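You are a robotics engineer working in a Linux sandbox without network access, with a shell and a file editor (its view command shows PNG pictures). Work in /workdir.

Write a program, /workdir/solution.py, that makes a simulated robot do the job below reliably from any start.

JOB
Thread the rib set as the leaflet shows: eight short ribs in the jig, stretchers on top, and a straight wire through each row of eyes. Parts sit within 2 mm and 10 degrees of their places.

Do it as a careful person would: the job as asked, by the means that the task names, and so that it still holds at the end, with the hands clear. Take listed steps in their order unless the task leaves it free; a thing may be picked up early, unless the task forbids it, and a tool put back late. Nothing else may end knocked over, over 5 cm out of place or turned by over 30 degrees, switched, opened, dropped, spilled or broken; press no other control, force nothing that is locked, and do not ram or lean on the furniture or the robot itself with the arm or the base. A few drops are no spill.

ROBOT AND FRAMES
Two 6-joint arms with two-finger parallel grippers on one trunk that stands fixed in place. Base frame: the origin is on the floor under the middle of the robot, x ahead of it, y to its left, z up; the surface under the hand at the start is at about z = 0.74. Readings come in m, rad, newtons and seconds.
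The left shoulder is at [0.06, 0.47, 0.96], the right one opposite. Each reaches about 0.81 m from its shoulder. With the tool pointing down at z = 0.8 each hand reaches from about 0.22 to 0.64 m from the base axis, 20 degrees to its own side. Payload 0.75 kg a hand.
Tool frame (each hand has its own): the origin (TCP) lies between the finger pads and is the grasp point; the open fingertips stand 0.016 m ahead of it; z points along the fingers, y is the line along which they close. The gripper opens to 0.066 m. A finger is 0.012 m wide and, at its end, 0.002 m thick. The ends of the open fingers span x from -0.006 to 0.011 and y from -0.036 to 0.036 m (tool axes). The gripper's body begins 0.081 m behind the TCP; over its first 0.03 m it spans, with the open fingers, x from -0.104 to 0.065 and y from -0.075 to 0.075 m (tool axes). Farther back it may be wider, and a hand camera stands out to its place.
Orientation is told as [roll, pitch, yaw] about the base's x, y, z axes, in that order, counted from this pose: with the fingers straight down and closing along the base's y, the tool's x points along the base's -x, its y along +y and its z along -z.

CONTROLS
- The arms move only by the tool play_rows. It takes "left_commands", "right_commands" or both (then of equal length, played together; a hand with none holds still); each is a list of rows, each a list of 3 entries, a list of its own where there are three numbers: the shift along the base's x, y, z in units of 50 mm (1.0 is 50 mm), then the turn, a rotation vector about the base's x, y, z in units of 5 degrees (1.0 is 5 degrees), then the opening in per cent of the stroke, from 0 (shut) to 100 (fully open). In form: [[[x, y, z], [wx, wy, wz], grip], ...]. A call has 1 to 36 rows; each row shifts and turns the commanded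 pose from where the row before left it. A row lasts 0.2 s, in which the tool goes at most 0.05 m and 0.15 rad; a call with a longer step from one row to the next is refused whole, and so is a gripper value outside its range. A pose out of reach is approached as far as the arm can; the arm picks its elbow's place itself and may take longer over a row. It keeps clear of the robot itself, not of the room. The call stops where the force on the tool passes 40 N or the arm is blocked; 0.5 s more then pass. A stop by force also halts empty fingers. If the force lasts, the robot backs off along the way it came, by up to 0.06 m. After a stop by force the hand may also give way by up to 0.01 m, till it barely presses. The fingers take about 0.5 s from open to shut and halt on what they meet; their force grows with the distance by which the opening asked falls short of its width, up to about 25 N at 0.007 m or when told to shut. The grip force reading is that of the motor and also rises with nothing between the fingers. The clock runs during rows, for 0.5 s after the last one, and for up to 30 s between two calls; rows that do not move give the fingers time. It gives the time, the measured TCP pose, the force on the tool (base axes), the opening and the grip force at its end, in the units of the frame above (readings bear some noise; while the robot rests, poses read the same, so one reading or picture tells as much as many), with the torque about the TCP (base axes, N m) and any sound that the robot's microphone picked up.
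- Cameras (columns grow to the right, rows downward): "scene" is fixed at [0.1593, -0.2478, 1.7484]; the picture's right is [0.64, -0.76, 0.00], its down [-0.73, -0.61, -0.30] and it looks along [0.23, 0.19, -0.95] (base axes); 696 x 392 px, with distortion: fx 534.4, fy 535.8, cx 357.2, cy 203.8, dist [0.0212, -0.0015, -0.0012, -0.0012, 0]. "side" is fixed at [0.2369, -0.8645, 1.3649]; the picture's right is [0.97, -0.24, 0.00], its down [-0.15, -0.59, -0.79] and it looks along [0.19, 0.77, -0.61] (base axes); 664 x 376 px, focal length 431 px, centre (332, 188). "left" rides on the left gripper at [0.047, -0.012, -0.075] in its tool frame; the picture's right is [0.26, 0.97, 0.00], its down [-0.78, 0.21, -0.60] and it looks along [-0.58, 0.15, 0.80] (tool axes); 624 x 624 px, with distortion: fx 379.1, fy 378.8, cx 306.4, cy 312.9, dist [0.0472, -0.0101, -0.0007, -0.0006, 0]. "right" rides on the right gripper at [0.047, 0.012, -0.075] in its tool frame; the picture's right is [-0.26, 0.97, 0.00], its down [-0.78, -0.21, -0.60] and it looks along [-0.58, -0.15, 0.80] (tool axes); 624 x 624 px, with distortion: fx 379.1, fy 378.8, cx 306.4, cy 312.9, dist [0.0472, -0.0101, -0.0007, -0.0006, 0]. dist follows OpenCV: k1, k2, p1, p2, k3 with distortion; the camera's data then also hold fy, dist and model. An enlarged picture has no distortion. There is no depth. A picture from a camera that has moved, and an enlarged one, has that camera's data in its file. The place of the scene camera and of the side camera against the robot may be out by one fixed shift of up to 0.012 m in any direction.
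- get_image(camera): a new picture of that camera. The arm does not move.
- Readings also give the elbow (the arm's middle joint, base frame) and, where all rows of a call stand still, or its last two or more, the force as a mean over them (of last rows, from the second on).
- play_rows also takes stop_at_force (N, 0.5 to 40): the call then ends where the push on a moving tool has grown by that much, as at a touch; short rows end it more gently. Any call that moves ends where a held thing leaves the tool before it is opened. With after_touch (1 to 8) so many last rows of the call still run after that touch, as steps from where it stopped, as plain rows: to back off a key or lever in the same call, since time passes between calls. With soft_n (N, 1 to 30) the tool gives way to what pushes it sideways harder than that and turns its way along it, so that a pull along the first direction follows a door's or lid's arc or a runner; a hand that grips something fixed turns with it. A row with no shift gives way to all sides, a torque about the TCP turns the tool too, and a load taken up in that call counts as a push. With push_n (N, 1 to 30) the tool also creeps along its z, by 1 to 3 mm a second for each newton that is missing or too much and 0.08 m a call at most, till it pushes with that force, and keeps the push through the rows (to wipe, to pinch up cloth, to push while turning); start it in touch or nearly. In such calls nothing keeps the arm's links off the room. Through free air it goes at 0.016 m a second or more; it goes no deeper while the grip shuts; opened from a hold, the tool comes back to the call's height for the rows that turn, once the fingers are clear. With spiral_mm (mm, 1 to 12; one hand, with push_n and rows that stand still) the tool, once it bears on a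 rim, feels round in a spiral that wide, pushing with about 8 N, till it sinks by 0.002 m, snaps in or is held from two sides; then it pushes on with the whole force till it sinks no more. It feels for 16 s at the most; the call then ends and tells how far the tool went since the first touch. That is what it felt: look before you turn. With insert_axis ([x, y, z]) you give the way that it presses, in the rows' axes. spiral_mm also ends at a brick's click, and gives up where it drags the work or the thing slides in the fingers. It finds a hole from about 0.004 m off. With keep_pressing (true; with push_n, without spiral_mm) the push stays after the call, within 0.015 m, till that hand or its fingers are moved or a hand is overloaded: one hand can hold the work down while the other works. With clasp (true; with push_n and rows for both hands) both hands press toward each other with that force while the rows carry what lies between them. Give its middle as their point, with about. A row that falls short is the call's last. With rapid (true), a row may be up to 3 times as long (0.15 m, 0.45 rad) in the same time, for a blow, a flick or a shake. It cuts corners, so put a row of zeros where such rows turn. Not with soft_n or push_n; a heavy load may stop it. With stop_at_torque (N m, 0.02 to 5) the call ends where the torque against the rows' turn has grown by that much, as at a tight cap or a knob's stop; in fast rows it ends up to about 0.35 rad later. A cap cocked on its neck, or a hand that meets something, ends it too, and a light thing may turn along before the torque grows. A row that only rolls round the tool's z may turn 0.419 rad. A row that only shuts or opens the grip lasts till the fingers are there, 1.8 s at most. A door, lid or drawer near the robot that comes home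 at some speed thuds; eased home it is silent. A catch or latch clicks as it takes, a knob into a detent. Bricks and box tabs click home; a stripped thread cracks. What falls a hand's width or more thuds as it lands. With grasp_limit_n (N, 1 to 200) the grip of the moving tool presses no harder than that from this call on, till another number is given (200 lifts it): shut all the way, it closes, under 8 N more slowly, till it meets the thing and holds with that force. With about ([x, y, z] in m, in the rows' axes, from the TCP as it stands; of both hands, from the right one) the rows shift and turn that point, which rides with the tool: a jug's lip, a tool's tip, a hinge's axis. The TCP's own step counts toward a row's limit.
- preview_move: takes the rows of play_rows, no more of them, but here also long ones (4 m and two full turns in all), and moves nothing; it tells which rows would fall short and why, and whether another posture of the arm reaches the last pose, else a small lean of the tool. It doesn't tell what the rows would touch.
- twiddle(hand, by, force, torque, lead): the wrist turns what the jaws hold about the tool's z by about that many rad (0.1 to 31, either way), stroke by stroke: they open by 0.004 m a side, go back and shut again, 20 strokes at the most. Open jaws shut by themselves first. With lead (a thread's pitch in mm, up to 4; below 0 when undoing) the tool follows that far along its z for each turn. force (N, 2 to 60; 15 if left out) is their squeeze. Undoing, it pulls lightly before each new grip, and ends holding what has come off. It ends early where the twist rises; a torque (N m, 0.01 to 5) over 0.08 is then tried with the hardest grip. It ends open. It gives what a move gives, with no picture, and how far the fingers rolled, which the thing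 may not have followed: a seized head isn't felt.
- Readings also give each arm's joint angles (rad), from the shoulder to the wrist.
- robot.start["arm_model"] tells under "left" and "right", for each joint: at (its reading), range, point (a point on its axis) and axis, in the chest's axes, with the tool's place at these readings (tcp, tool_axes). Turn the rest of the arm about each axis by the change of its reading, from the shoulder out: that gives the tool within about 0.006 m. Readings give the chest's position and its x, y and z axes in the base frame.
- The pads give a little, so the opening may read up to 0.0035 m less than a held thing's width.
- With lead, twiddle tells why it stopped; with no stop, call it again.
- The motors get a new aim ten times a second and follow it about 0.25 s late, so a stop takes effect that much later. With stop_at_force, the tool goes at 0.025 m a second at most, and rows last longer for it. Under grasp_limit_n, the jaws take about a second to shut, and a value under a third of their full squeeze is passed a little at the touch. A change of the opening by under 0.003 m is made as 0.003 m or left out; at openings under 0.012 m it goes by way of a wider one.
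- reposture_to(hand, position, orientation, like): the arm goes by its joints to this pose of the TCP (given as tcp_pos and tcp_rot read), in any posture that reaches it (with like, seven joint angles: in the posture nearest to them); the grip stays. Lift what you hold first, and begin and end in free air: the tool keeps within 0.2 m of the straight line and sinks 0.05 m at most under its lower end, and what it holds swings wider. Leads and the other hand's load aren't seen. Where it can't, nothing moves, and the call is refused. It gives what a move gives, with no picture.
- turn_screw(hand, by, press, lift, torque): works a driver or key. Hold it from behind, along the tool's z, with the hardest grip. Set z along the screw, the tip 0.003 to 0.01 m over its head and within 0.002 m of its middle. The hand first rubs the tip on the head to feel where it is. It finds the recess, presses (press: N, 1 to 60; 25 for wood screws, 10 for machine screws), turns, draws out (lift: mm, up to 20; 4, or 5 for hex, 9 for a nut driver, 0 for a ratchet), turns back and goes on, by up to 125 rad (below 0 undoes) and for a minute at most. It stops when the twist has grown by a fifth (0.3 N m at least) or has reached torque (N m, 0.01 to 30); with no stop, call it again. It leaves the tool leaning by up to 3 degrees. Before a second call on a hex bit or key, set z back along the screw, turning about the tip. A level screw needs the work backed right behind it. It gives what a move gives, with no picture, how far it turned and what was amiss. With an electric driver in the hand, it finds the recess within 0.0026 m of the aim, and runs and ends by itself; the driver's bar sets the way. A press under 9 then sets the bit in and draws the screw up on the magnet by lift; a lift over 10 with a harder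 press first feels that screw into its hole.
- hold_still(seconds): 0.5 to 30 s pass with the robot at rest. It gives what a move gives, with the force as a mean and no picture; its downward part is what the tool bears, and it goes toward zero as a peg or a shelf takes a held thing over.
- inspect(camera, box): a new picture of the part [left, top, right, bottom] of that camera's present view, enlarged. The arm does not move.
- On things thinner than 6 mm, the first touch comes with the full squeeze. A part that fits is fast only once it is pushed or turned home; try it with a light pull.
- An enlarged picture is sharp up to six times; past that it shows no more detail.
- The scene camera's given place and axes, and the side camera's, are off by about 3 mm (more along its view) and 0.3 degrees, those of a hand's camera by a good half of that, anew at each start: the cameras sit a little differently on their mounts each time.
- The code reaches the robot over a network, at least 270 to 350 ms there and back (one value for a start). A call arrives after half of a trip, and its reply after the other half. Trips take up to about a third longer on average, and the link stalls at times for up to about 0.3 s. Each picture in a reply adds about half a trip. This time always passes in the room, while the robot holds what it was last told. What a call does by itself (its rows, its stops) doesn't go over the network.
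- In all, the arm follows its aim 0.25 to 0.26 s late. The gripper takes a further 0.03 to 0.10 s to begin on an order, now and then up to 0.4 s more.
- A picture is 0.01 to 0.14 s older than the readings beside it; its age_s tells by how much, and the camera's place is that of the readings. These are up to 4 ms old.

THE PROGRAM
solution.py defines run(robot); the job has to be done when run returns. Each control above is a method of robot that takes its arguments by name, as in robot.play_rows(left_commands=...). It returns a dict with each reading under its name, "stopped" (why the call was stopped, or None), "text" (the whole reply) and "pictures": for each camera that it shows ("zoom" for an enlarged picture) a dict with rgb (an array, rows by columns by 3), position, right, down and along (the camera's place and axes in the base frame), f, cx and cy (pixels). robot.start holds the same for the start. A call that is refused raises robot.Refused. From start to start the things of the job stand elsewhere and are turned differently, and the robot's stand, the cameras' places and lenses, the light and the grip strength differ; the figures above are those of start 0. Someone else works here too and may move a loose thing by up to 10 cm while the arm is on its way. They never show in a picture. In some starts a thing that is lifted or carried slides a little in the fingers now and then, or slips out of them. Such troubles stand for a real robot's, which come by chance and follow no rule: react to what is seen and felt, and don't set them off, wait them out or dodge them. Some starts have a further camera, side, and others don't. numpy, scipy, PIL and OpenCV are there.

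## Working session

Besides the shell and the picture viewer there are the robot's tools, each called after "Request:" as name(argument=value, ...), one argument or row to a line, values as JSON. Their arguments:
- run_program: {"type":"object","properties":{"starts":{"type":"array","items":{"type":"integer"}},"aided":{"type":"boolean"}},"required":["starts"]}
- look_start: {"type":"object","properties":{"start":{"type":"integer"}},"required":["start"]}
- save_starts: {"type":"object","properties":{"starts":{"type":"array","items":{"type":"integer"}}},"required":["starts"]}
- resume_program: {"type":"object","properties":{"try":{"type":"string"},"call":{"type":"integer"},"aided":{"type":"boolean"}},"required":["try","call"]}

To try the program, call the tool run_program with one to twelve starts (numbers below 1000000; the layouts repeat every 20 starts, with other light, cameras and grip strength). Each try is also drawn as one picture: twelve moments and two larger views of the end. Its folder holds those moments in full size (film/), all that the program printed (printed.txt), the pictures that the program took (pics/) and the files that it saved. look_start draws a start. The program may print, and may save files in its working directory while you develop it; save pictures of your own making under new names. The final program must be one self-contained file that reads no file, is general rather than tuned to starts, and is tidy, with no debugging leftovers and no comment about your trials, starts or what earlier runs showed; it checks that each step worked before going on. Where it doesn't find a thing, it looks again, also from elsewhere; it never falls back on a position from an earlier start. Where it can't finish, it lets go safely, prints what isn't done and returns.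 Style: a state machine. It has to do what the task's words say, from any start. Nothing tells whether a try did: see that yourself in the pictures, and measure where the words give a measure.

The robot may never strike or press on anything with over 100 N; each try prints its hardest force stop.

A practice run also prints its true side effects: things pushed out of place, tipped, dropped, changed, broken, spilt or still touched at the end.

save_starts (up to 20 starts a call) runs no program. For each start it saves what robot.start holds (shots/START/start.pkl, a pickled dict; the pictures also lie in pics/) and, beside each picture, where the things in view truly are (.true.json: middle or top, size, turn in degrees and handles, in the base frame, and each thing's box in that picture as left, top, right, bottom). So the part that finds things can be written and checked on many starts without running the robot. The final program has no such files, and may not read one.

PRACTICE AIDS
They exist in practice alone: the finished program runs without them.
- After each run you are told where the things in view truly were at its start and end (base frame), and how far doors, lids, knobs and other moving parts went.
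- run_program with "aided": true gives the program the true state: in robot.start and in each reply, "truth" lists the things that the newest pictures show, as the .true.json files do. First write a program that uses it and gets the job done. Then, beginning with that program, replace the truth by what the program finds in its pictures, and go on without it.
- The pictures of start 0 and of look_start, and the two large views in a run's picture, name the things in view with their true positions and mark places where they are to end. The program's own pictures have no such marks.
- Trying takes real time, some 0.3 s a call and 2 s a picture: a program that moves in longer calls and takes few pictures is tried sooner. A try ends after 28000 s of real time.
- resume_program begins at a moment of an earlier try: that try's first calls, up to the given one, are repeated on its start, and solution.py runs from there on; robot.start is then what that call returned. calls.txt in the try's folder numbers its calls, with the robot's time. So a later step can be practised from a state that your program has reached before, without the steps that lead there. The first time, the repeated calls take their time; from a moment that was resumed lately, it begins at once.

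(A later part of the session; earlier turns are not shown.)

```bash
cd /workdir && sed -n 560,1080p solution.py
```

```text
    """A step did not go as planned."""


class Servo:
    """A Kalman filter for how far the joints rest from their aims: sag, an unknown start and friction."""

    START, FRICTION, LOADED = slice(5, 11), slice(11, 17), 17
    LEAST_STEP = np.array([0.7, 1.2, 1.6, 1.3, 1.8, 1.6]) / 1000    # for which a joint is worth moving

    def __init__(self):
        self.state = np.r_[15, 7, 12, 5, 7, np.zeros(6), 4.5, 13, 7, 2.2, 2.3, 4.7, 9] / 1000
        self.cov = np.diag(np.r_[[0.005] * 5, np.zeros(6), 0.3 * self.state[11:]] ** 2)

    def terms(self, joints, ways, tool, jacobian):
        """The joints' distance from their aims per unit of the state, after they have moved in these ways."""
        terms = np.zeros((6, len(self.state)))
        reach = np.array([np.cos(joints[0]), np.sin(joints[0]), 0]) @ tool[:3, 2]
        terms[1, 0] = np.sin(joints[1] + 0.196)
        terms[1, 1] = terms[2, 2] = np.sin(joints[1] + joints[2])
        terms[2, 3], terms[3:5, 4] = reach, -jacobian[2, 3:5] / HAND
        terms[:, self.FRICTION] = -np.diag(ways)
        terms[1, self.LOADED] = -ways[1] * (terms[1, :2] @ (0.88, 0.41) - 1)
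        terms[:, self.START] = np.linalg.solve(jacobian, block_diag(np.eye(3), tool[:3, :3]))
        return terms

    def restart(self, tool, jacobian, doubt):
        slack = block_diag(np.eye(3), tool[:3, :3].T) @ jacobian * self.state[self.FRICTION] * doubt
        self.state[self.START], self.cov[self.START], self.cov[:, self.START] = 0, 0, 0
        self.cov[self.START, self.START] = slack @ slack.T + spread(1.5 * doubt, 0.003 * doubt)

    def learn(self, terms, lag, moved):
        self.cov[self.START, self.START] += spread(0, 0.001)
        for row, value, noise in zip(terms[moved], lag[moved], 2.5 * self.LEAST_STEP[moved]):
            miss, gain = value - row @ self.state, self.cov @ row
            variance = max(row @ gain + noise ** 2, miss ** 2 / 9)
            self.state += gain * miss / variance
            self.cov -= np.outer(gain, gain) / variance


class Arm:
    """One arm with its camera.  Its poses are those of its own readings."""

    def __init__(self, robot, name):
        self.robot, self.name, self.side = robot, name, 1 if name == "left" else -1
        self.shoulder = np.array([60.0, 470 * self.side, 960])
        axes = [[0.256 * self.side, -0.776, -0.577], [0.967, 0.206 * self.side, 0.152 * self.side], [0, -0.597, 0.802]]
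        self.mount = pose(Rotation.from_matrix(axes).as_matrix(), (47.2, -12.5 * self.side, -74.9))
        self.servo, self.load, self.mate, self.squeeze, self.calibrated = Servo(), None, None, FULL_SQUEEZE, False
        self.read(robot.start)
        self.opening = self.width
        self.rebase(1)

    def read(self, reply):
        rot = Rotation.from_euler("xyz", reply[self.name + "_tcp_rot"]).as_matrix()
        self.tool = pose(rot, 1000 * np.array(reply[self.name + "_tcp_pos"])) @ DOWN
        self.joints = self.solve(self.tool)
        self.width = 1000 * reply[self.name + "_gripper_width"]

    def chain(self, q):
        """The tool's pose and its Jacobian at these joint angles."""
        rot, at, axes, points = np.eye(3), self.shoulder, [], []
        for axis, angle, link in zip((2, 1, 1, 2, 1, 2), q, (0, UPPER_ARM, (0, 0, FOREARM), 0, 0, (0, 0, HAND))):
            axes.append(rot[:, axis])
            points.append(at)
            rot = rot @ spin(axis, angle)
            at = at + rot @ (np.zeros(3) + link)
        return pose(rot, at), np.r_[np.cross(axes, at - np.array(points)).T, np.array(axes).T]

    def solve(self, tool):
        """The joint angles for a pose, with the elbow up; out of reach, the elbow's angle falls below its limit."""
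        wrist = tool[:3, 3] - HAND * tool[:3, 2] - self.shoulder
        upper, crank = np.linalg.norm(UPPER_ARM), np.arctan2(UPPER_ARM[0], UPPER_ARM[2])
        cosine = (wrist @ wrist - upper ** 2 - FOREARM ** 2) / (2 * upper * FOREARM)
        bend = np.arccos(np.clip(cosine, -1, 1)) - max(cosine - 1, 0)
        waist = np.arctan2(wrist[1], wrist[0])
        lift = np.arctan2(np.hypot(*wrist[:2]), wrist[2]) - crank
        lift -= np.arctan2(FOREARM * np.sin(bend), upper + FOREARM * np.cos(bend))
        rest = (spin(2, waist) @ spin(1, lift + bend + crank)).T @ tool[:3, :3]
        return np.array([waist, lift, bend + crank, np.arctan2(rest[1, 2], rest[0, 2]),
                         np.arccos(np.clip(rest[2, 2], -1, 1)), np.arctan2(rest[2, 1], -rest[2, 0])])

    def room(self, *tools):
        """How far the joints stay from their limits at these poses, in rad."""
        joints = np.array([self.solve(tool) for tool in tools])
        return np.minimum(joints - JOINT_LOW, (JOINT_HIGH - joints) * (1, 3, 1, 1, 1, 1)).min()

    def terms(self, joints, ways):
        return self.servo.terms(joints, ways, *self.chain(joints))

    def aim_for(self, joints, ways):
        return self.chain(joints - self.terms(joints, ways) @ self.servo.state)[0]

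    def rebase(self, doubt):
        """Starts afresh from the reading, where the commanded pose is not known."""
        self.ways = np.zeros(6)
        self.servo.restart(*self.chain(self.joints), doubt)
        self.aim = self.aim_for(self.joints, self.ways)

    def headroom(self, tool):
        """How far the hand and its load pass above the things on the table and above the robot's platform."""
        points = apply(tool, FINGERTIPS + GRIPPER_BODY + (list(self.load.ends()) if self.load else []))
        return (points[:, 2] - np.where(points[:, 0] < PLATFORM_EDGE + 30, PLATFORM_TOP + 25, TABLE + 55)).min()

    def arc(self, goal):
        """Poses along a line in joint space, raised where too low; by way of an upright hand if that has more room."""
        start, end, arcs = self.joints, self.solve(goal), []
        upright = [np.array([q[0], 0.15, 1.6, 0, 1.39, np.clip(q[3] + q[5], -2.8, 2.8)]) for q in (start, end)]
        for stops in ([start, end], [start, *upright, end]):
            tools = [self.chain(q)[0] for a, b in zip(stops, stops[1:]) for q in np.linspace(a, b, 25)]
            lifts = np.maximum([-self.headroom(tool) for tool in tools], 0)
            lifts = gaussian_filter1d(maximum_filter1d(lifts, 7), 1.5, mode="nearest")
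            arcs.append([shift(z=lift) @ tool for lift, tool in zip(lifts, tools)])
            if self.room(*arcs[-1]) > -0.05:
                break
        return max(arcs, key=lambda arc: self.room(*arc))

    def timed(self, tools, pace):
        """Joint angles, row by row, along these poses, with a gentle start and end."""
        path = np.array([self.solve(tool) for tool in tools])
        if np.abs(np.diff(path, axis=0)).max() > 1 or path[:, 2].min() < 0.35:
            raise Trouble(f"the {self.name} arm has no way to its goal")
        steps = [to_twist(inverse(a) @ b).reshape(2, 3) for a, b in zip(tools, tools[1:])]
        along = np.r_[0, np.cumsum((np.linalg.norm(steps, axis=2) / (pace, 0.11)).max(1) + 1e-6)]
        ramp = min(3.0, np.sqrt(along[-1]) + 1)
        speed = np.minimum(1, (np.arange(int(np.ceil(along[-1] + ramp))) + 0.5) / ramp)
        parts = np.r_[0, np.cumsum(speed * speed[::-1])]
        return np.array([np.interp(parts * along[-1] / parts[-1], along, angles) for angles in path.T]).T

    def rows_along(self, tools, pace):
        """Command rows along the poses, each aim led ahead of its joint by what sag and friction will take."""
        rows, path = [], self.timed(tools, pace)
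        steps = np.diff(path, axis=0)
        trend = steps * (np.abs(steps).sum() / np.maximum(np.abs(steps).sum(1, keepdims=True), 1e-9))
        for joints, self.ways in zip(path[1:], np.sign(trend) * (np.abs(trend) > Servo.LEAST_STEP)):
            aim = self.aim_for(joints, self.ways)
            move, twist = aim[:3, 3] - self.aim[:3, 3], rotvec(aim[:3, :3] @ self.aim[:3, :3].T)
            count = int(max(np.linalg.norm(move) / 49, np.linalg.norm(twist) / 0.148)) + 1
            move, degrees = np.round(move / count, 1), np.round(np.degrees(twist) / count, 2)   # the rows' resolution
            rows += [[(move / 50).tolist(), (degrees / 5).tolist(), self.percent()]] * count
            self.aim = pose(Rotation.from_rotvec(np.radians(count * degrees)).as_matrix() @ self.aim[:3, :3],
                            self.aim[:3, 3] + count * move)
        return rows

    def percent(self):
        return float(np.clip(100 * self.opening / STROKE, 0, 100))

    def play(self, rows):
        for first in range(0, len(rows), 36):
            commands = {self.name + "_commands": rows[first:first + 36]}
            reply = self.robot.play_rows(grasp_limit_n=self.squeeze, **commands)
            self.read(reply)
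            self.mate.read(reply)
            fault = reply["stopped"] or ("out of reach" if "out of reach" in reply["text"] else "")
            if self.load and (self.width < self.load.least_width or "left the tool" in fault):
                self.load, fault = None, f"the {self.load.name} has slipped out"
            if fault:
                self.rebase(2)
                raise Trouble(f"the {self.name} arm has stopped: {fault}")

    def drive(self, rows, free):
        """Plays the rows.  Only a move in free air teaches the servo model."""
        self.play(rows)
        if free:
            self.servo.learn(self.terms(self.joints, self.ways), self.joints - self.solve(self.aim), self.ways != 0)

    def move(self, *goals, pace=36.0, free=True):
        """Goes straight through the goals at `pace` mm a row."""
        legs = [line(start, goal) for start, goal in zip((self.tool, *goals), goals)]
        self.drive([row for leg in legs for row in self.rows_along(leg, pace)], free)

    def travel(self, goal, opening=None):
        """Rises clear of the table's things, sets the opening, crosses to above the goal and comes down on it."""
        arc = self.arc(goal)
        self.timed(arc, 36)
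        rows = self.rows_along(line(self.tool, arc[0]), 30) if arc[0][2, 3] > self.tool[2, 3] + 2 else []
        self.opening = self.opening if opening is None else opening
        if arc[-1][2, 3] > goal[2, 3] + 5:
            rows += self.rows_along(arc, 36) + self.rows_along(line(arc[-1], goal), 24)
        else:
            rows += self.rows_along(arc[:-1] + [goal], 36)
        self.drive(rows, True)

    def miss(self, goal):
        error = to_twist(inverse(goal) @ self.tool)
        return np.linalg.norm(error[:3]), np.linalg.norm(error[3:])

    def settle(self, goal, mm=1.3, rad=0.007):
        for _ in range(4):
            if np.all(np.less(self.miss(goal), (mm, rad))):
                break
            self.move(goal, pace=8)

    def grip(self, opening):
        self.opening = opening
        self.play([[[0, 0, 0], [0, 0, 0], self.percent()]])

    def let_go(self):
        self.load = None
        self.grip(14)
        self.squeeze = FULL_SQUEEZE
        self.move(shift(z=15) @ self.tool, pace=10)

    def set_down(self):
        """Lowers the load to just over the things on the table, and lets go."""
        height = apply(self.tool, self.load.ends())[:, 2].min() - TABLE
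        self.move(shift(z=min(35 - height, 0)) @ self.tool, pace=10, free=False)
        self.let_go()

    def view(self, picture=None):
        picture = picture or self.robot.get_image(camera=self.name)["pictures"][self.name]
        camera = inverse(self.mount)
        view = View(picture, self.tool @ self.mount, [(hand_mask(round(self.width * 2) / 2), camera)])
        view.arm, view.joints = self, self.joints
        return view

    def sees(self, tool, points):
        """Which of the points lie well within the camera's view, and between or above the open fingers."""
        points = apply(inverse(tool @ self.mount), points)
        rays = points @ self.mount[:3, :3].T
        aside = self.mount[1, 3] + rays[:, 1] / np.maximum(rays[:, 2], 1e-3) * (FINGER_END - self.mount[2, 3])
        free = (np.abs(aside) < (0 if self.load else 29)) | (rays[:, 0] > -0.3 * rays[:, 2])
        return free & (np.abs(points[:, :2]).max(1) < 0.74 * points[:, 2])

    def calibrate(self, view):
        """Finds where the camera really sits, from the open fingers in its picture."""
        view.hidden, camera = [], inverse(self.mount)
        fit = Fit(Shape(finger_solids(self.width, FINGER) + knuckle_solids(self.width)), [(view, camera)], np.eye(4),
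                  carry(self.mount, spread((1.2, 1.2, 2.5), 0.003)))
        self.calibrated = fit.share > 0.7
        if self.calibrated:
            self.mount = inverse(camera @ fit.pose)
        return self.calibrated


# ------------------------------------------------------------------------------------------------------- the atlas

class Thing:
    """The jig or a holder.  `rough` is its pose by a search of the table, and `rest` its pose by all sightings since.

    `stay` counts the places at which a search has found it.
    """

    def __init__(self, name, shape, tint, half_size, cover=None):
        self.name, self.shape, self.tint, self.half_size = name, shape, tint, half_size
        self.bare = Shape([(corners, stuff) for corners, _, stuff in shape.solids if stuff != MASK])
        self.cover = cover or self.bare
        self.rough, self.rest, self.stay, self.wander = None, None, 0, 0.0

    def place_by(self, colours):
        """Takes a new rough pose from a colour map, and tells whether that shows one."""
        score, rough = colours.find(self.tint, *self.half_size)
        if score > 0.45:
            self.rough, self.rest, self.stay, self.wander = rough, rough, self.stay + 1, 100.0
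        return score > 0.45

    def disturb(self, mm):
        """Allows for its having slid about this far."""
        self.wander += mm ** 2


class Sighting:
    """A thing as an arm sees it in one posture, and how the arm's unknown errors would shift it."""

    FIXED = np.r_[[0.015] * 3, [0.025] * 3, [1.0] * 3, [0.005] * 3, [1.5] * 3, [0.004] * 3]
    SMOOTH = np.r_[0.001, 0.002, 0.002, 0.003, 0.003, 0.003, [0.3] * 3, [0.001] * 3]
    SCALE = np.array([0.7, 0.4, 0.4, 0.7, 0.6, 1.2])
    SLIDE, SEAT, TABLE_HEIGHT = spread((1, 1, 0), (0, 0, 0.004)), spread(0.3, 0.001), spread((0, 0, 3), 0)

    def __init__(self, thing, arm, joints):
        tool, jacobian = arm.chain(joints)
        back = inverse(thing.rough)
        moving = np.c_[adjoint(back @ shift(*tool[:3, 3])) @ jacobian, adjoint(back @ tool)]
        self.fixed = np.c_[moving, adjoint(back @ shift(*arm.shoulder))] * self.FIXED
        self.smooth, self.posture = moving * self.SMOOTH, joints / self.SCALE
        self.arm, self.thing, self.stay, self.wander = arm, thing, thing.stay, thing.wander

    def standing(self, other):
        """The covariance with another sighting that comes from where the things truly stand."""
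        same = other.thing is self.thing and other.stay == self.stay
        return self.TABLE_HEIGHT + same * (self.SEAT + self.SLIDE * min(self.wander, other.wander))

    def shared(self, other):
        """The whole covariance with another sighting."""
        cov = self.standing(other)
        if other.arm is self.arm:
            alike = np.exp(-0.5 * np.sum((self.posture - other.posture) ** 2))
            cov += self.fixed @ other.fixed.T + alike * self.smooth @ other.smooth.T
        return cov


class Atlas:
    """A Gaussian process over all sightings: it tells where a thing stands by an arm's readings, in any posture."""

    SURE = 6.0          # the doubt up to which a hand may go close

    def __init__(self):
        self.sightings, self.cov, self.values = [], np.zeros((0, 0)), np.zeros(0)

    def links(self, sighting):
        return np.hstack([np.zeros((6, 0))] + [sighting.shared(other) for other in self.sightings])

    def expect(self, thing, arm, joints):
        """The thing's pose by this arm's readings, and its covariance in the thing's own frame."""
        sighting = Sighting(thing, arm, joints)
        links, cov = self.links(sighting), sighting.shared(sighting)
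        gain = cho_solve(self.factor, links.T).T if self.sightings else links
        return thing.rough @ from_twist(gain @ self.values), cov - gain @ links.T

    def add(self, thing, arm, joints, place, cov):
        sighting = Sighting(thing, arm, joints)
        links = self.links(sighting)
        self.cov = np.block([[self.cov, links.T], [links, sighting.shared(sighting) + cov]])
        self.values = np.r_[self.values, to_twist(inverse(thing.rough) @ place)]
        self.factor = cho_factor(self.cov)
        self.sightings.append(sighting)
        standing = np.hstack([sighting.standing(other) for other in self.sightings])
        thing.rest = thing.rough @ from_twist(standing @ cho_solve(self.factor, self.values))

    def goal(self, thing, arm, relative):
        """The reading at which the arm's tool truly has this pose in the thing's frame."""
        joints = arm.solve(thing.rest @ relative)
        for _ in range(2):
            goal = self.expect(thing, arm, joints)[0] @ relative
            joints = arm.solve(goal)
        return goal

    def hand(self, thing, arm):
        """The tool's true pose in the thing's frame."""
        return inverse(self.expect(thing, arm, arm.joints)[0]) @ arm.tool

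    def doubt(self, thing, arm, joints):
        """About how many mm the thing may stand from where this arm expects it."""
        return np.sqrt(np.trace(self.expect(thing, arm, joints)[1][:3, :3]))

    def sight(self, thing, view):
        """Fits the thing in a hand's view and learns from that.  Gives the thing's pose to the camera, or None."""
        place, cov = self.expect(thing, view.arm, view.joints)
        frame, near_hand = inverse(view.place) @ place, inverse(place) @ view.arm.chain(view.joints)[0]
        unsure, fits = self.doubt(thing, view.arm, view.joints) > self.SURE, []
        for slide in (0, 4, 8, 12) if unsure else (0, 4):
            doubt = 1.5 * cov + carry(near_hand, spread(0.4, 0.002)) + Sighting.SLIDE * slide ** 2
            fits.append(Fit(thing.shape, [(view, frame)], np.eye(4), doubt, seed=slide))
            if fits[-1].share > 0.65 + 0.1 * unsure and fits[-1].weakest > 0.45:
                break
        fit = max(fits, key=lambda fit: fit.share)
        moved = np.linalg.norm((fit.pose @ near_hand - near_hand)[:3, 3])
        least = (80, 0.62, 0.37) if unsure else (25, 0.55, 0.3 if moved > 4 else 0)
        if np.any(np.less((fit.count, fit.share, fit.weakest), least)):
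            return None
        noise = np.linalg.inv(fit.info + np.linalg.inv(spread(50, 0.2))) + carry(near_hand, spread(0.12, 0.0008))
        step = to_twist(fit.pose)
        if step @ np.linalg.solve(cov + noise, step) > 30:
            thing.disturb(np.hypot(moved, step[5] / 0.004))
        self.add(thing, view.arm, view.joints, place @ fit.pose, noise)
        return frame @ fit.pose


# -------------------------------------------------------------------------------------------------------- the parts

class Part:
    """A rib or a wire.  It lies at `place` in the frame of `thing`, or a hand holds it at `in_tool`."""

    KNOWN = spread((1, 0.5, 0.5), (0.06, 0.003, 0.003))      # the doubt of a place that has been seen before

    def __init__(self, thing, place):
        self.thing, self.place, self.in_tool, self.mishaps = thing, place, None, 0

    @classmethod
    def grip(cls, x, lean):
        """The tool's pose on a part, with the camera toward the part's -x and the wrist leaning that way."""
        return shift(x) @ turn("y", -lean) @ DOWN @ shift(-PAD_MIDDLE, 0, cls.depth - FINGER_END)

    def ends(self):
        return apply(self.in_tool, [(-self.half_length, 0, 0), (self.half_length, 0, 0)])

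    def hold(self):
        """Where along the part the pads hold it."""
        return apply(inverse(self.in_tool), (PAD_MIDDLE, 0, FINGER_END - self.depth))[0]

    def pinch(self, in_tool):
        """Takes the part, which lay at this pose between the open fingers, to where closing them brings it."""
        self.in_tool = in_tool
        along, at = in_tool[:3, 0] * (1, 0, 1), apply(in_tool, (self.hold(), 0, 0)) * (1, 0, 1)
        along /= np.linalg.norm(along)
        self.in_tool = pose(np.c_[along, (0, 1, 0), np.cross(along, (0, 1, 0))], at - self.hold() * along)

    def fit(self, sights, doubt=KNOWN):
        """Corrects the part's axis from views paired with its thing's pose.  Gives how well they match, or zero."""
        fit = Fit(self.shape, sights, self.place, doubt, [(self.thing.bare, np.eye(4))], self.marks)
        change, seen = inverse(self.place) @ fit.pose, fit.count > 15 and fit.share > 0.4
        if seen:
            self.place = self.place @ from_twist(np.r_[change[:3, 3], np.cross((1, 0, 0), change[:3, 0])])
        return fit.share if seen else 0

    def fit_along(self, sights):
        """Corrects the place along the part, and tells whether the views show enough for that."""
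        offsets = [self.offset(view, frame @ self.place, [(self.thing.cover, frame)]) for view, frame in sights]
        offsets = [offset for offset in offsets if offset is not None]
        if offsets and abs(np.mean(offsets)) > self.coarseness:
            self.place = self.place @ shift(np.mean(offsets))
        return bool(offsets)


class Rib(Part):
    name, shape, mask, marks, offset = "rib", RIB, RIB_MASK, Edges, staticmethod(joint_gap)
    half_length, depth, least_width, squeeze, most_skew = -RIB_TIP, 6.0, 0.6, FULL_SQUEEZE, 0.012
    coarseness, play = 1.8, spread((1, 0.3, 2), (0.04, 0.02, 0.01))     # along it in a picture, and between the pads

    @classmethod
    def laying_grip(cls, lean):
        """Takes rod and stretcher together, which keeps the rib upright and its near end in the camera's view."""
        return cls.grip(-70 + 0.25 * lean, lean)

    @classmethod
    def find(cls, thing, seat, sights):
        """The rib that slanting views show at or near a seat, the way round that matches them best, or None."""
        options = []
        for way in (0, 180):
            rib = cls(thing, seat @ turn("z", way))
            match = rib.fit(sights, spread((1, 1.2, 2), (0.06, 0.015, 0.008)))
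            (dark, wide), (far_dark, far_wide) = rib.bands(sights)
            if match and min(dark, far_dark) > 0.15 and wide > far_wide - 1:
                options.append((match + 0.05 * (wide - far_wide), rib))     # the stretcher widens the near half
        _, rib = max(options, key=lambda option: option[0], default=(0, None))
        if rib:
            rib.fit_along(sights)
        return rib

    def bands(self, sights):
        """The darkness and width of the near and the far half, over the views that show both, weighted by contrast."""
        bands = [[dark_band(view, frame @ self.place, half * np.arange(10, 108, 3), [(self.thing.cover, frame)])
                  for half in (-1, 1)] for view, frame in sights]
        bands = np.array([both for both in bands if np.isfinite(both).all()] or [np.zeros((2, 2))])
        return np.average(bands, axis=0, weights=bands[:, :, 0].min(1) + 1e-6)

    def seated(self, slot, within=(3.5, 1.6, 2.0)):
        stations = np.array([(-100, 0, 0), (120, 0, 0)])
        misses = apply(inverse(jig_seat(slot)) @ self.place, stations) - stations
        return bool(np.all(np.abs(misses) < within))


class Wire(Part):
    """A wire goes in with its -x end ahead."""

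    name, shape, mask, marks = "wire", None, WIRE_MASK, Ridges
    half_length, depth, least_width, squeeze = WIRE_END, 4.0, -1.0, 3
    most_skew = 0.005   # pads that stand askew twist the wire in its holder, where it can wedge
    coarseness, play = 0.0, spread((1, 0.15, 0.2), (0.002, 0.04, 0.001))
    HOLD = 18.0         # behind the middle, so that the wire's weight is over the comb when the fingers let go
    FED = WIRE_END + HOLD - 11      # the tip's depth in the comb when the fingers have come up to it
    PULLING_SQUEEZE = 10            # firmer than for feeding, in which the wire has to pivot between the pads
    ENTRY = [(7, 2, 3), (9, 10, -3), (13, 5, -0.7)]     # depth, dip and sway, which work the tip to the groove's floor

    @staticmethod
    def offset(view, place, others):
        for way in sorted((1, -1), key=lambda way: np.linalg.norm(apply(place, (way * WIRE_END, 0, 0)))):
            past = wire_end(view, place, way, others)
            if past is not None:
                return way * past
        return None

    @classmethod
    def find(cls, thing, seat, sights):
        """The wire that the views show at or near a seat, or None."""
        wire = cls(thing, seat)
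        found = wire.fit(sights, spread((1, 1.5, 0.8), (0.01, 0.004, 0.012))) and wire.fit_along(sights)
        return wire if found else None

    @staticmethod
    def pusher(lean, side, depth=11.0):
        """The pose at which the outer face of a shut finger stands upright against the wire's +x end."""
        face = FINGER_THICKNESS + depth * np.tan(np.radians(FINGER_SLOPE))
        return (shift(WIRE_END) @ turn("x", lean) @ turn("y", FINGER_SLOPE) @ turn("z", 90 * side) @ DOWN
                @ shift(-PAD_MIDDLE, -face * side, depth - FINGER_END))


def jig_seat(slot):
    return shift(0, JIG_SLOTS[slot], JIG_SEAT)


def wire_seat(row):
    x, top = COMBS[row]
    return shift(x, 0, top - GROOVE_DEPTH + WIRE_RADIUS) @ turn("z", -90)


def feeding(row, hold, roll, depth, rise, dip=0.0, aside=0.0):
    """The pose of a wire that is held at `hold`, with its tip `depth` into a comb and the hold `rise` over the groove.

    The tip lies on the groove's floor, or is turned `dip` under it about the pads, between which the wire can pivot.
    """
    length = WIRE_END + hold
    return (wire_seat(row) @ shift(length + COMB_END - depth, aside, rise) @ pose(spin(1, -rise / length))
            @ turn("x", roll) @ pose(spin(1, -dip / length)) @ shift(-hold))


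# -------------------------------------------------------------------------------------------------------- the bench

class Bench:
    """The two arms and the things on the table, with the ways to move, look and grasp that the job needs."""

    def __init__(self, robot):
        self.robot, self.atlas = robot, Atlas()
        self.setbacks, self.chance = 0, np.random.default_rng(0)
        self.left, self.right = self.arms = Arm(robot, "left"), Arm(robot, "right")
        self.left.mate, self.right.mate = self.right, self.left
        self.jig = Thing("jig", jig_shape(), "metal", (160, 105), COMB_MASK)
        self.rack = Thing("rib holder", rack_shape(), "wood", (150, 102.5))
        self.wire_rack = Thing("wire holder", wire_rack_shape(), "wood", (115, 37.5))

    def free_arms(self):
        return [arm for arm in self.arms if not arm.load]

    def whim(self, *shape):
        """Noise that grows with the setbacks in a row, so that a step is not tried in the same way again."""
        return min(self.setbacks, 3) * self.chance.uniform(-1, 1, shape)

    def park(self, *arms):
        for arm in arms:
            spot = shift(290, 470 * arm.side, 960) @ DOWN
            if arm.miss(spot)[0] > 30:
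                arm.travel(spot)
```

```bash
cd /workdir && sed -n 1080,1627p solution.py
```

```text
                arm.travel(spot)

    def visit(self, arm, thing, relative, opening=None):
        """Sends the other arm aside and this one to a pose that is given in a thing's frame."""
        self.make_sure(arm, thing, relative)
        self.park(arm.mate)
        arm.travel(self.atlas.goal(thing, arm, relative), opening)

    def ease(self, arm, thing, *poses):
        """How comfortably an arm holds these poses in a thing's frame; below zero it can't."""
        clearance = min(apply(relative, GRIPPER_BODY)[:, 2].min() for relative in poses) - 25
        return min(arm.room(*[thing.rest @ relative for relative in poses]), clearance / 100, 0.4)

    def ease_of_taking(self, arm, part, grip):
        above = self.ease(arm, part.thing, part.place @ grip @ shift(z=-55))
        return min(self.ease(arm, part.thing, part.place @ grip), above + 0.1)

    # ----------------------------------------------------------------------------------------------------- looking

    def vantage(self, arms, thing, spots, targets):
        """An arm and an easy pose with its camera at one of the spots, the earlier the better, to see the targets."""
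        options, spots = [], self.whim(len(spots), 3) * (10, 10, 4) + spots
        ranks = np.arange(len(spots)) + 4 * self.whim(len(spots))
        for arm, (rank, spot), attitude in itertools.product(arms, zip(ranks, spots), ATTITUDES):
            relative = shift(*spot) @ attitude @ shift(*-arm.mount[:3, 3])
            ease = self.ease(arm, thing, relative)
            if ease > 0.03 and (not arm.load or arm.headroom(thing.rest @ relative) > 0):
                way = np.abs(arm.solve(thing.rest @ relative) - arm.joints).max()
                options.append((min(ease, 0.25) - 0.01 * rank - 0.03 * way, arm, relative))
        if not options:
            raise Trouble(f"no hand can look at that part of the {thing.name}")
        return max(options, key=lambda option: option[0] + 2 * option[1].sees(option[2], targets).mean())[1:]

    def look_from(self, arm, thing, relative):
        arm.travel(self.atlas.goal(thing, arm, relative), None if arm.load else STROKE)
        return arm.view()

    def guesses(self, thing):
        """Yields once for the thing's last known place, then for each place that a search of the table suggests."""
        if thing.rest is not None:
            yield
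        self.park(*self.arms)
        fixed = [name for name in self.robot.start["pictures"] if name not in ("left", "right")]
        views = [View(self.robot.get_image(camera=name)["pictures"][name]) for name in fixed]
        arms = sorted(self.free_arms(), key=lambda arm: arm.side, reverse=thing is self.rack)
        for (x, y, z), arm in itertools.product(((330, 150, 1030), (430, 330, 1030)), arms):
            self.park(arm.mate)
            arm.travel(shift(x, y * arm.side, z) @ DOWN, STROKE)
            views.append(arm.view())
            if thing.place_by(ColourMap(views)):
                yield

    def slant(self, thing, arms, sides, along=0):
        """A slanting view of all that lies in a thing, from one of these sides, and the thing's pose to the camera."""
        length, width = thing.half_size
        targets = list(itertools.product(np.linspace(-0.8, 0.8, 5) * length, np.linspace(-0.8, 0.8, 5) * width, [20]))
        spots = [(along + x, side * (width + 75), 225) for x in (0, -60) for side in sides]
        arm, relative = self.vantage(arms, thing, spots, targets)
        self.park(arm.mate)
        view = self.look_from(arm, thing, relative)
        return view, self.locate(thing, view)

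    def overview(self, thing, arms):
        """A slanting view of a thing, wherever that stands now."""
        for _, along in zip(self.guesses(thing), (0, 40, -40, 70, -70)):
            with contextlib.suppress(Trouble):
                return self.slant(thing, arms, (1, -1), along)
        raise Trouble(f"the {thing.name} is not to be found")

    def overviews(self, thing, arms):
        """Slanting views from both sides, if they can be had: together they tell a raised part from a shifted one."""
        sights = [self.overview(thing, arms)]
        with contextlib.suppress(Trouble):
            sights.append(self.slant(thing, self.free_arms(), [-np.sign(inverse(sights[0][1])[1, 3])]))
        return sights

    def make_sure(self, arm, thing, relative):
        """Lets an arm look at a thing from afar, if it knows too little to go to this pose."""
        if self.atlas.doubt(thing, arm, arm.solve(thing.rest @ relative)) > Atlas.SURE:
            self.overview(thing, [arm])

    def locate(self, thing, view):
        frame = self.atlas.sight(thing, view)
        if frame is None:
            raise Trouble(f"the {thing.name} is not where it was")
        return frame

    def expected(self, thing, view):
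        return inverse(view.place) @ self.atlas.expect(thing, view.arm, view.joints)[0]

    def ribs_in(self, thing, seats, arms):
        """The rib at each of these seats, or None."""
        sights = self.overviews(thing, arms)
        return [Rib.find(thing, seat, sights) for seat in seats]

    # ---------------------------------------------------------------------------------------------------- grasping

    def aim_at(self, part, sights, doubt=Part.KNOWN):
        if not part.fit(sights, doubt):
            raise Trouble(f"the {part.name} is not where it was")

    def take(self, arm, part, grip):
        self.visit(arm, part.thing, part.place @ grip @ shift(z=-55), STROKE)
        view = arm.view()
        self.aim_at(part, [(view, self.locate(part.thing, view))])
        self.close_on(arm, part, grip)
        part.thing.disturb(1)

    def close_on(self, arm, part, grip):
        arm.grip(15)
        goal = self.atlas.goal(part.thing, arm, part.place @ grip)
        arm.move(goal @ shift(z=-14), goal, pace=14)
        arm.settle(goal, 2, 0.012)
        view = arm.view()
        self.atlas.sight(part.thing, view)
        part.fit([(view, self.expected(part.thing, view))])
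        arm.settle(self.atlas.goal(part.thing, arm, part.place @ grip), 1.5, part.most_skew)
        arm.squeeze = part.squeeze
        arm.grip(0)
        if arm.width < part.least_width:
            raise Trouble(f"the fingers missed the {part.name}")
        arm.load = part
        part.pinch(inverse(self.atlas.hand(part.thing, arm)) @ part.place)

    def inspect_load(self, arm):
        """Checks how the held part has sunk or turned between the pads, and gives that view with the part masked."""
        part, view, camera, hold = arm.load, arm.view(), inverse(arm.mount), shift(arm.load.hold())
        combs = [(COMB_MASK, inverse(self.atlas.hand(self.jig, arm)))]
        fit = Fit(part.shape, [(view, camera)], part.in_tool, carry(hold, part.play), combs, part.marks)
        if fit.count > 10 and fit.share < 0.4:
            raise Trouble(f"the {part.name} does not show between the fingers")
        change = to_twist(inverse(part.in_tool @ hold) @ fit.pose @ hold) * (0, 0, 1, 0, 1, 1)
        change[4] -= np.clip(change[4], -0.025, 0.025)      # what the view can't tell from its own error
        part.in_tool = part.in_tool @ hold @ from_twist(change) @ inverse(hold)
        view.hidden.append((part.mask, camera @ fit.pose))
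        return view

    def holding(self, arm, place):
        """The reading at which the arm holds its load at this place in the jig's frame."""
        return self.atlas.goal(self.jig, arm, place @ inverse(arm.load.in_tool))

    def put_back(self, arm):
        """Lays the load down gently where it was taken from."""
        part = arm.load
        above, down = (shift(z=z) @ part.place @ inverse(part.in_tool) for z in (30, 0))
        self.park(arm.mate)
        if self.atlas.sight(part.thing, self.look_from(arm, part.thing, above)) is None:
            with contextlib.suppress(Trouble):
                self.overview(part.thing, [arm])
            self.atlas.sight(part.thing, self.look_from(arm, part.thing, above))
        self.lower(arm, part.thing, down)
        arm.let_go()

    def lower(self, arm, thing, relative):
        """Lines the hand up over a pose in a thing's frame, and brings it down slowly."""
        above = self.atlas.goal(thing, arm, shift(z=13) @ relative)
        arm.move(above, pace=8)
        arm.settle(above)
        arm.move(self.atlas.goal(thing, arm, shift(z=-0.3) @ relative), pace=3, free=False)
        thing.disturb(0.3)


# ---------------------------------------------------------------------------------------------------------- the job

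class Job(Bench):
    """The state machine.  Each state is a method that does one step, checks it and returns the next state."""

    MOST_SETBACKS = 8       # in a row, with no new part in its place

    def __init__(self, robot):
        super().__init__(robot)
        self.ribs, self.filled, self.threaded = [], [False] * 8, [False] * 2
        self.part = self.slot = self.route = self.row = self.berth = self.lean = self.roll = self.pushes = None
        self.faults = (Trouble, robot.Refused, np.linalg.LinAlgError)
        self.inserted = self.fed = False        # whether the wire in work is in its comb, and went in as it should

    def run(self):
        state, most_done = self.calibrate, 0
        while state:
            try:
                state = state()
            except self.faults as trouble:
                print(f"Setback: {trouble}.")
                self.setbacks += 1
                state = self.recover if self.setbacks <= self.MOST_SETBACKS else self.finish
            if sum(self.filled + self.threaded) > most_done:
                most_done, self.setbacks = sum(self.filled + self.threaded), 0

    def calibrate(self):
        """Finds how the hand cameras sit, and roughly where the things stand."""
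        pictures = self.robot.start["pictures"]
        views = [View(picture) for name, picture in pictures.items() if name not in ("left", "right")]
        for arm in self.arms:
            picture = pictures[arm.name]
            if arm.calibrate(arm.view(picture)):
                views.append(arm.view(picture))
        colours = ColourMap(views)
        for thing in (self.jig, self.rack, self.wire_rack):
            thing.place_by(colours)
        return self.survey

    def survey(self):
        """Looks where the ribs lie."""
        for arm, yaw in itertools.product(self.arms, (0, 50, -50)):
            if not arm.calibrated:
                self.park(arm.mate)
                arm.travel(shift(400, 250 * arm.side, 950) @ turn("z", yaw + 8 * self.whim()) @ DOWN, STROKE)
                arm.calibrate(arm.view())
        if not all(arm.calibrated for arm in self.arms):
            raise Trouble("a hand camera does not show the fingers")
        in_jig, before = self.ribs_in(self.jig, map(jig_seat, range(8)), self.arms), self.filled
        self.filled = [rib is not None and rib.seated(slot) for slot, rib in enumerate(in_jig)]
        if np.greater(before, self.filled).any():
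            raise Trouble("a rib seems to have left its slot")
        ready = all(self.filled) or any(self.threaded)
        if self.inserted:
            return self.check_wire if ready and self.fed and self.part.mishaps < 3 else self.draw_wire
        if ready:
            return self.finish if all(self.threaded) else self.take_wire
        in_rack = self.ribs_in(self.rack, [shift(0, y, RACK_SEAT) for y in RACK_SLOTS], [self.left])
        self.ribs = [rib for rib, done in zip(in_jig + in_rack, self.filled + [False] * 8) if rib and not done]
        if len(self.ribs) < self.filled.count(False):
            raise Trouble("a rib is missing")
        return self.choose

    def recover(self):
        """Takes empty hands clear, looks afresh, and goes on from where the job stands."""
        for arm in self.free_arms():
            if arm.tool[2, 3] < TABLE + 140:
                arm.grip(max(arm.opening, 14) if arm.width > Rib.least_width else 0)
                arm.move(arm.tool @ shift(z=-40), pace=14)
        if self.right.load and self.inserted:
            return self.withdraw_wire
        if self.setbacks > 1:
            for thing in (self.jig, self.rack, self.wire_rack):
                thing.disturb(10)
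        for arm in self.arms:
            if arm.load:
                arm.load.mishaps += 1
                self.overview(self.jig, [arm.mate])
                if arm.load.mishaps < 3:
                    return self.carry_on()
                self.put_back(arm)
        return self.survey

    def finish(self):
        """Leaves both hands empty and clear, and tells what is not done."""
        for arm in sorted(self.arms, key=lambda arm: arm.load is not None):
            lay_back = self.withdraw_wire if self.inserted else functools.partial(self.put_back, arm)
            for way_out in (lay_back, arm.set_down):
                with contextlib.suppress(*self.faults):
                    if arm.load:
                        way_out()
            with contextlib.suppress(*self.faults):
                self.park(arm)
        for slot in np.flatnonzero(np.logical_not(self.filled)):
            print(f"Not done: the rib for slot {slot + 1} from the left.")
        for row in np.flatnonzero(np.logical_not(self.threaded)):
            print(f"Not done: the wire through the {('top', 'stretcher')[row]} eyes.")

    def carry_on(self):
        """The state that takes a held part onward."""
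        if isinstance(self.part, Wire):
            return self.feed_wire
        return self.pass_rib if len(self.route) > 1 else self.lay_rib

    # -------------------------------------------------------------------------------------------------------- ribs

    def routes(self, rib, slot):
        """The ways to bring a rib to a slot, each as its cost and the arms with their grips in turn."""
        firsts = [Rib.grip(70, lean) for lean in (0, -15, 10, -25)]
        for arm in self.arms:
            giving = [self.ease_of_taking(arm.mate, rib, first) for first in firsts]
            for lean in range(-20, 36, 5):
                grip = Rib.laying_grip(lean)
                laying = self.ease(arm, self.jig, jig_seat(slot) @ grip)
                options = [(self.ease_of_taking(arm, rib, grip), abs(lean - 5) / 400, [])]
                options += [(ease, 0.45 + abs(lean - 25) / 200 + rank / 100, [(arm.mate, first)])
                            for rank, (ease, first) in enumerate(zip(giving, firsts))
                            if apply(first, GRIPPER_BODY)[:, 0].min() > apply(grip, GRIPPER_BODY)[:, 0].max() + 10]
                for taking, cost, before in options:
                    least = min(taking, laying)
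                    if least > 0.02:
                        yield cost - 3 * least + 8 * max(0.12 - least, 0) + 0.06 * self.whim(), before + [(arm, grip)]

    def choose(self):
        """Shares the ribs out among the empty slots and takes up the leftmost; a rib that is in the way goes first."""
        slots = [slot for slot in range(8) if not self.filled[slot]]
        astray = [rib for rib in self.ribs if rib.thing is self.jig]
        ribs, slots = (astray, slots[:1]) if astray else (self.ribs, slots)
        best = [[min(self.routes(rib, slot), key=lambda route: route[0], default=(100, None)) for rib in ribs]
                for slot in slots]
        chosen = linear_sum_assignment([[cost for cost, _ in row] for row in best])[1][0]
        self.slot, self.part, self.route = slots[0], ribs[chosen], best[0][chosen][1]
        if self.route is None:
            raise Trouble("no arm can bring a rib to the next slot")
        return self.take_rib

    def take_rib(self):
        (arm, grip), (layer, laying) = self.route[0], self.route[-1]
        self.make_sure(layer, self.jig, jig_seat(self.slot) @ laying)
        self.take(arm, self.part, grip)
        self.ribs.remove(self.part)
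        arm.move(shift(z=14) @ arm.tool, pace=8)
        return self.carry_on()

    def pass_rib(self):
        """Hands the rib over above the table, for a slot or a turn that one arm alone can't reach."""
        (giver, _), (taker, grip) = self.route
        meeting = shift(380, 0, TABLE + 95) @ turn("z", 90 * giver.side)
        self.park(taker)
        giver.travel(self.atlas.goal(self.jig, giver, inverse(self.jig.rest) @ meeting @ inverse(self.part.in_tool)))
        rib = Rib(self.jig, self.atlas.hand(self.jig, giver) @ self.part.in_tool)
        sights, above = [], grip @ shift(z=-50)
        aside = max((turn("x", roll) @ above for roll in (-28, 28)),
                    key=lambda relative: self.ease(taker, self.jig, rib.place @ relative))
        for relative in (aside, above):
            view = self.look_from(taker, self.jig, rib.place @ relative)
            view.hidden.append((RIB_MASK, self.expected(self.jig, view) @ rib.place))
            self.atlas.sight(self.jig, view)
            view.hidden.pop()
            sights.append((view, self.expected(self.jig, view)))
        self.aim_at(rib, sights, spread(2, (0.06, 0.003, 0.008)) + carry(shift(70), spread(0, (0, 0.03, 0))))
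        self.close_on(taker, rib, grip)
        self.part, self.route, rib.place, giver.load = rib, self.route[1:], jig_seat(self.slot), None
        giver.grip(20)
        giver.move(giver.tool @ shift(z=-40))
        return self.lay_rib

    def lay_rib(self):
        """Lowers the rib into its slot, and lets go once the picture shows it down."""
        arm, rib, seat = self.route[0][0], self.part, jig_seat(self.slot)
        self.visit(arm, self.jig, shift(z=28) @ seat @ inverse(rib.in_tool))
        self.locate(self.jig, self.inspect_load(arm))
        for _ in range(3):
            self.lower(arm, self.jig, seat @ inverse(rib.in_tool))
            self.locate(self.jig, self.inspect_load(arm))
            if Rib(self.jig, self.atlas.hand(self.jig, arm) @ rib.in_tool).seated(self.slot, within=(2.5, 2.2, 4.5)):
                break
        arm.let_go()
        return self.check_rib

    def check_rib(self):
        rib, = self.ribs_in(self.jig, [jig_seat(self.slot)], [self.route[0][0]])
        self.filled[self.slot] = rib is not None and rib.seated(self.slot)
        if not self.filled[self.slot]:
            raise Trouble("the rib is not seated")
        return self.survey if all(self.filled) else self.choose

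    # ------------------------------------------------------------------------------------------------------- wires

    def plan_wire(self, wires):
        """Picks the wire, the hand's lean and its roll for feeding that the right arm finds easiest."""
        arm, options = self.right, []
        for lean, roll in itertools.product(range(-25, 11, 5), range(-35, 36, 5)):
            grip = Wire.grip(Wire.HOLD, lean)
            ease = self.ease(arm, self.jig, *[feeding(self.row, Wire.HOLD, roll, depth, 3, dip) @ grip
                                              for depth, dip in ((0, 0), (12, 16), (Wire.FED, 35))])
            for wire, first in itertools.product(wires, (0, -15, 15)):
                rolled = Wire(wire.thing, wire.place @ turn("x", first))
                least = min(ease, self.ease_of_taking(arm, rolled, grip))
                cost = (abs(lean + 15) + abs(first) + 2 * abs(roll)) / 500 + 0.01 * self.whim()
                options.append((least - cost + 3 * min(least - 0.1, 0), rolled, lean, roll))
        _, self.part, self.lean, self.roll = max(options, key=lambda option: option[0])

    def take_wire(self):
        self.row, arm, wires = self.threaded.index(False), self.right, []
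        self.make_sure(arm, self.jig, wire_seat(self.row) @ Wire.grip(WIRE_END, 0))
        sights = self.overviews(self.wire_rack, [arm])
        for wire in filter(None, (Wire.find(self.wire_rack, shift(0, y, WIRE_SEAT), sights) for y in WIRE_SLOTS)):
            wires += [wire, Wire(self.wire_rack, wire.place @ turn("z", 180))]
        if not wires:
            raise Trouble("a wire is missing")
        self.plan_wire(wires)
        self.berth = self.part.place
        self.take(arm, self.part, Wire.grip(Wire.HOLD, self.lean))
        return self.lift_wire

    def lift_wire(self):
        """Lifts the wire out and over the middle of its holder, to see that this stays behind."""
        arm, rack, down = self.right, self.wire_rack, self.right.tool
        lifted, aside = shift(z=14) @ down, -self.berth[1, 3]
        arm.move(lifted, pace=8)
        arm.move(shift(*aside * rack.rest[:3, 1]) @ lifted, pace=10)
        view = arm.view()
        stayed, followed = (Fit(rack.shape, [(view, self.expected(rack, view))], guess, spread((1, 1.5, 3), 0.01)).share
                            for guess in (np.eye(4), shift(0, aside, 6)))
        if followed < stayed + 0.2:
            return self.feed_wire
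        arm.move(lifted, down, pace=8, free=False)
        arm.let_go()
        raise Trouble("the holder comes along with the wire")

    def feeding(self, depth, rise=3.0, dip=0.0, aside=0.0):
        return feeding(self.row, self.part.hold(), self.roll, depth, rise, dip, aside)

    def slide(self, depth, place, pace):
        """Moves the held wire to a pose in which its tip is this deep in the comb, and tells whether it ran freely."""
        arm, goal = self.right, self.holding(self.right, place)
        arm.move(goal, pace=pace)
        self.part.place = wire_seat(self.row) @ shift(WIRE_END + COMB_END - depth)
        return arm.miss(goal)[0] < 5

    def feed_wire(self):
        """Works the tip down into the groove and slides it along the floor till the wire's middle is over the comb."""
        arm, wire, side = self.right, self.part, 1 if self.roll >= 0 else -1
        self.visit(arm, self.jig, self.feeding(Wire.FED - 5, 24, -24) @ inverse(wire.in_tool))
        self.locate(self.jig, self.inspect_load(arm))
        over = self.feeding(7, 11, -9, 2 * side)
        arm.move(self.holding(arm, self.feeding(7, 24, -24)), self.holding(arm, over), pace=20)
        self.inspect_load(arm)
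        arm.settle(self.holding(arm, over))
        self.inserted, self.fed, wire.thing, wire.place = True, False, self.jig, over
        for depth, dip, sway in Wire.ENTRY + [(depth, 3.5, -0.7) for depth in np.linspace(30, Wire.FED, 5)]:
            pressed, lying = self.feeding(depth, 3, dip, side * sway), self.feeding(depth, 3, 0, side * sway)
            wire.in_tool = wire.in_tool @ inverse(pressed) @ lying
            if not self.slide(depth, lying, 4):
                raise Trouble("the wire catches")
        return self.release_wire

    def release_wire(self):
        self.jig.disturb(0.5)
        self.fed, self.pushes, self.part.mishaps = True, 0, 0
        self.right.let_go()
        return self.check_wire

    def draw_wire(self):
        """Takes hold again, well clear of the comb, of a wire that has to come out; far in, it takes two pulls."""
        arm = self.right
        self.park(arm.mate)
        with contextlib.suppress(Trouble):
            self.watch_wire(arm)
        hold = np.clip(COMB_END + 42 - self.overhang(), -50, WIRE_END - 4)
        self.take(arm, self.part, turn("x", self.roll) @ Wire.grip(hold, self.lean) @ shift(z=1.5))
        if hold < 58:
            return self.withdraw_wire
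        self.pull(Wire.FED - 5)
        arm.let_go()
        self.watch_wire(arm)
        if self.overhang() < COMB_END - 15:
            raise Trouble("the wire has not come out")
        return self.draw_wire

    def withdraw_wire(self):
        """Pulls the held wire out of the comb and lays it back, for a fresh grip."""
        arm, wire, in_comb = self.right, self.part, self.part.place
        self.pull(-10)
        arm.move(arm.tool @ shift(z=-20), pace=8)
        try:
            self.inspect_load(arm)
        except Trouble:
            arm.load, wire.place = None, in_comb
            raise
        self.inserted, wire.thing, wire.place, wire.mishaps = False, self.wire_rack, self.berth, 3
        self.put_back(arm)
        return self.survey

    def pull(self, last):
        """Pulls the held wire back till its tip is at this depth.  One that binds is let go, if it will stay."""
        first, self.fed, self.right.squeeze = WIRE_END + COMB_END - self.overhang(), False, Wire.PULLING_SQUEEZE
        for depth in np.linspace(first, last, int(abs(first - last) // 18) + 2)[1:]:
            if not self.slide(depth, self.feeding(depth, 4 - depth / 60), 6):
                self.jig.disturb(3)
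                if depth > 50:
                    self.right.let_go()
                raise Trouble("the wire binds")

    def overhang(self):
        """How far the wire lies to the right of its place."""
        return (inverse(wire_seat(self.row)) @ self.part.place)[0, 3]

    def watch_wire(self, arm):
        """Fits the wire's end on an arm's side of the comb in two views, and checks that it lies in the groove."""
        wire, seat, sights = self.part, wire_seat(self.row), []
        (x, top), end = COMBS[self.row], WIRE_END + max(-arm.side * self.overhang(), 0)
        targets = [(x, arm.side * y, top - 5) for y in np.linspace(30, end + 20, 8)]
        for tilts in ((-28,), (12, 4, -4)):
            spots = [(x + np.sign(x) * 150 * np.tan(np.radians(tilt)), arm.side * (end / 2 + back), top + 150)
                     for tilt in tilts for back in (25, 70)]
            view = self.look_from(arm, self.jig, self.vantage([arm], self.jig, spots, targets)[1])
            sights.append((view, self.locate(self.jig, view)))
        guess, mouth = seat @ shift(self.overhang()), shift(-arm.side * COMB_END - self.overhang())
        fits = [Fit(None, sights, guess, carry(mouth, doubt), [(COMB_MASK, np.eye(4))], Ridges)
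                for doubt in (spread(0.4, 0.004), spread((1, 1.5, 3), (0.01, 0.03, 0.012)))]
        fit = max(fits, key=lambda fit: fit.share)
        if fit.count < 8 or fit.share < 0.45:
            raise Trouble("the wire is not where it was")
        wire.place = fit.pose
        if not wire.fit_along(sights):
            raise Trouble("the wire's end is not to be seen")
        stations = np.outer((COMB_END + arm.side * self.overhang(), WIRE_END), (-arm.side, 0, 0))
        if np.abs(apply(inverse(seat) @ wire.place, stations)[:, 1:]).max() > 2.1:
            wire.mishaps += 2
            raise Trouble("the wire has left its groove")

    def check_wire(self):
        """Looks at the wire's outer end, and at both ends once it is near its place."""
        overhangs = []
        for arm in self.arms if self.overhang() < 5 else [self.right]:
            self.park(arm.mate)
            self.watch_wire(arm)
            overhangs.append(self.overhang())
        self.part.place = wire_seat(self.row) @ shift(np.mean(overhangs))
        if abs(self.overhang()) > (1.2 if self.pushes < 4 else 1.7):
            return self.push_wire
        self.threaded[self.row], self.inserted = True, False
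        return self.survey

    def push_wire(self):
        """Pushes the wire to its place with the back of a finger, while the other hand watches it come out."""
        wire, seat = self.part, wire_seat(self.row)
        arm = self.right if self.overhang() > 0 else self.left
        way, out = -arm.side, abs(self.overhang())
        self.pushes += 1
        if self.pushes % 5 == 0:
            raise Trouble("the wire will not stay in the middle")
        line_up = seat @ turn("z", 90 - 90 * way)
        pusher = max((Wire.pusher(lean, side) for lean in (0, -10, 10, -20, 20, -30, 30, -35, 35) for side in (1, -1)),
                     key=lambda pusher: self.ease(arm, self.jig, line_up @ pusher, line_up @ shift(out + 12) @ pusher))

        def behind(mm, rise):
            return self.atlas.goal(self.jig, arm, line_up @ shift(mm, 0, rise) @ pusher)

        self.visit(arm, self.jig, line_up @ shift(out + 12, 0, 20) @ pusher, 0)
        arm.move(behind(out + 12, -1), behind(out + 7, -1), pace=8)
        arm.settle(behind(out + 7, -1))
        for at in np.linspace(out, 4, int(out // 18) + 2)[1:] if out > 5 else [out + 1]:
            arm.move(behind(at, 1 - 2 * at / max(out, 5)), pace=5)
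            wire.place = seat @ shift(way * min(at, out))
            if arm.miss(behind(at, 0))[0] > 6:
                wire.mishaps += 1
                raise Trouble("the wire catches")
        self.watch_wire(arm.mate)
        for _ in range(5):
            if way * self.overhang() < 0.8:
                break
            at = (inverse(line_up) @ self.atlas.hand(self.jig, arm) @ inverse(pusher))[0, 3]
            at -= 0.85 * way * self.overhang()
            arm.move(behind(at, 1), pace=2)
            view = arm.mate.view()
            if not wire.fit_along([(view, self.locate(self.jig, view))]):
                raise Trouble("the wire's end is not to be seen")
        arm.move(behind(at + 10, 3), pace=8)
        return self.check_wire


def run(robot):
    Job(robot).run()
```

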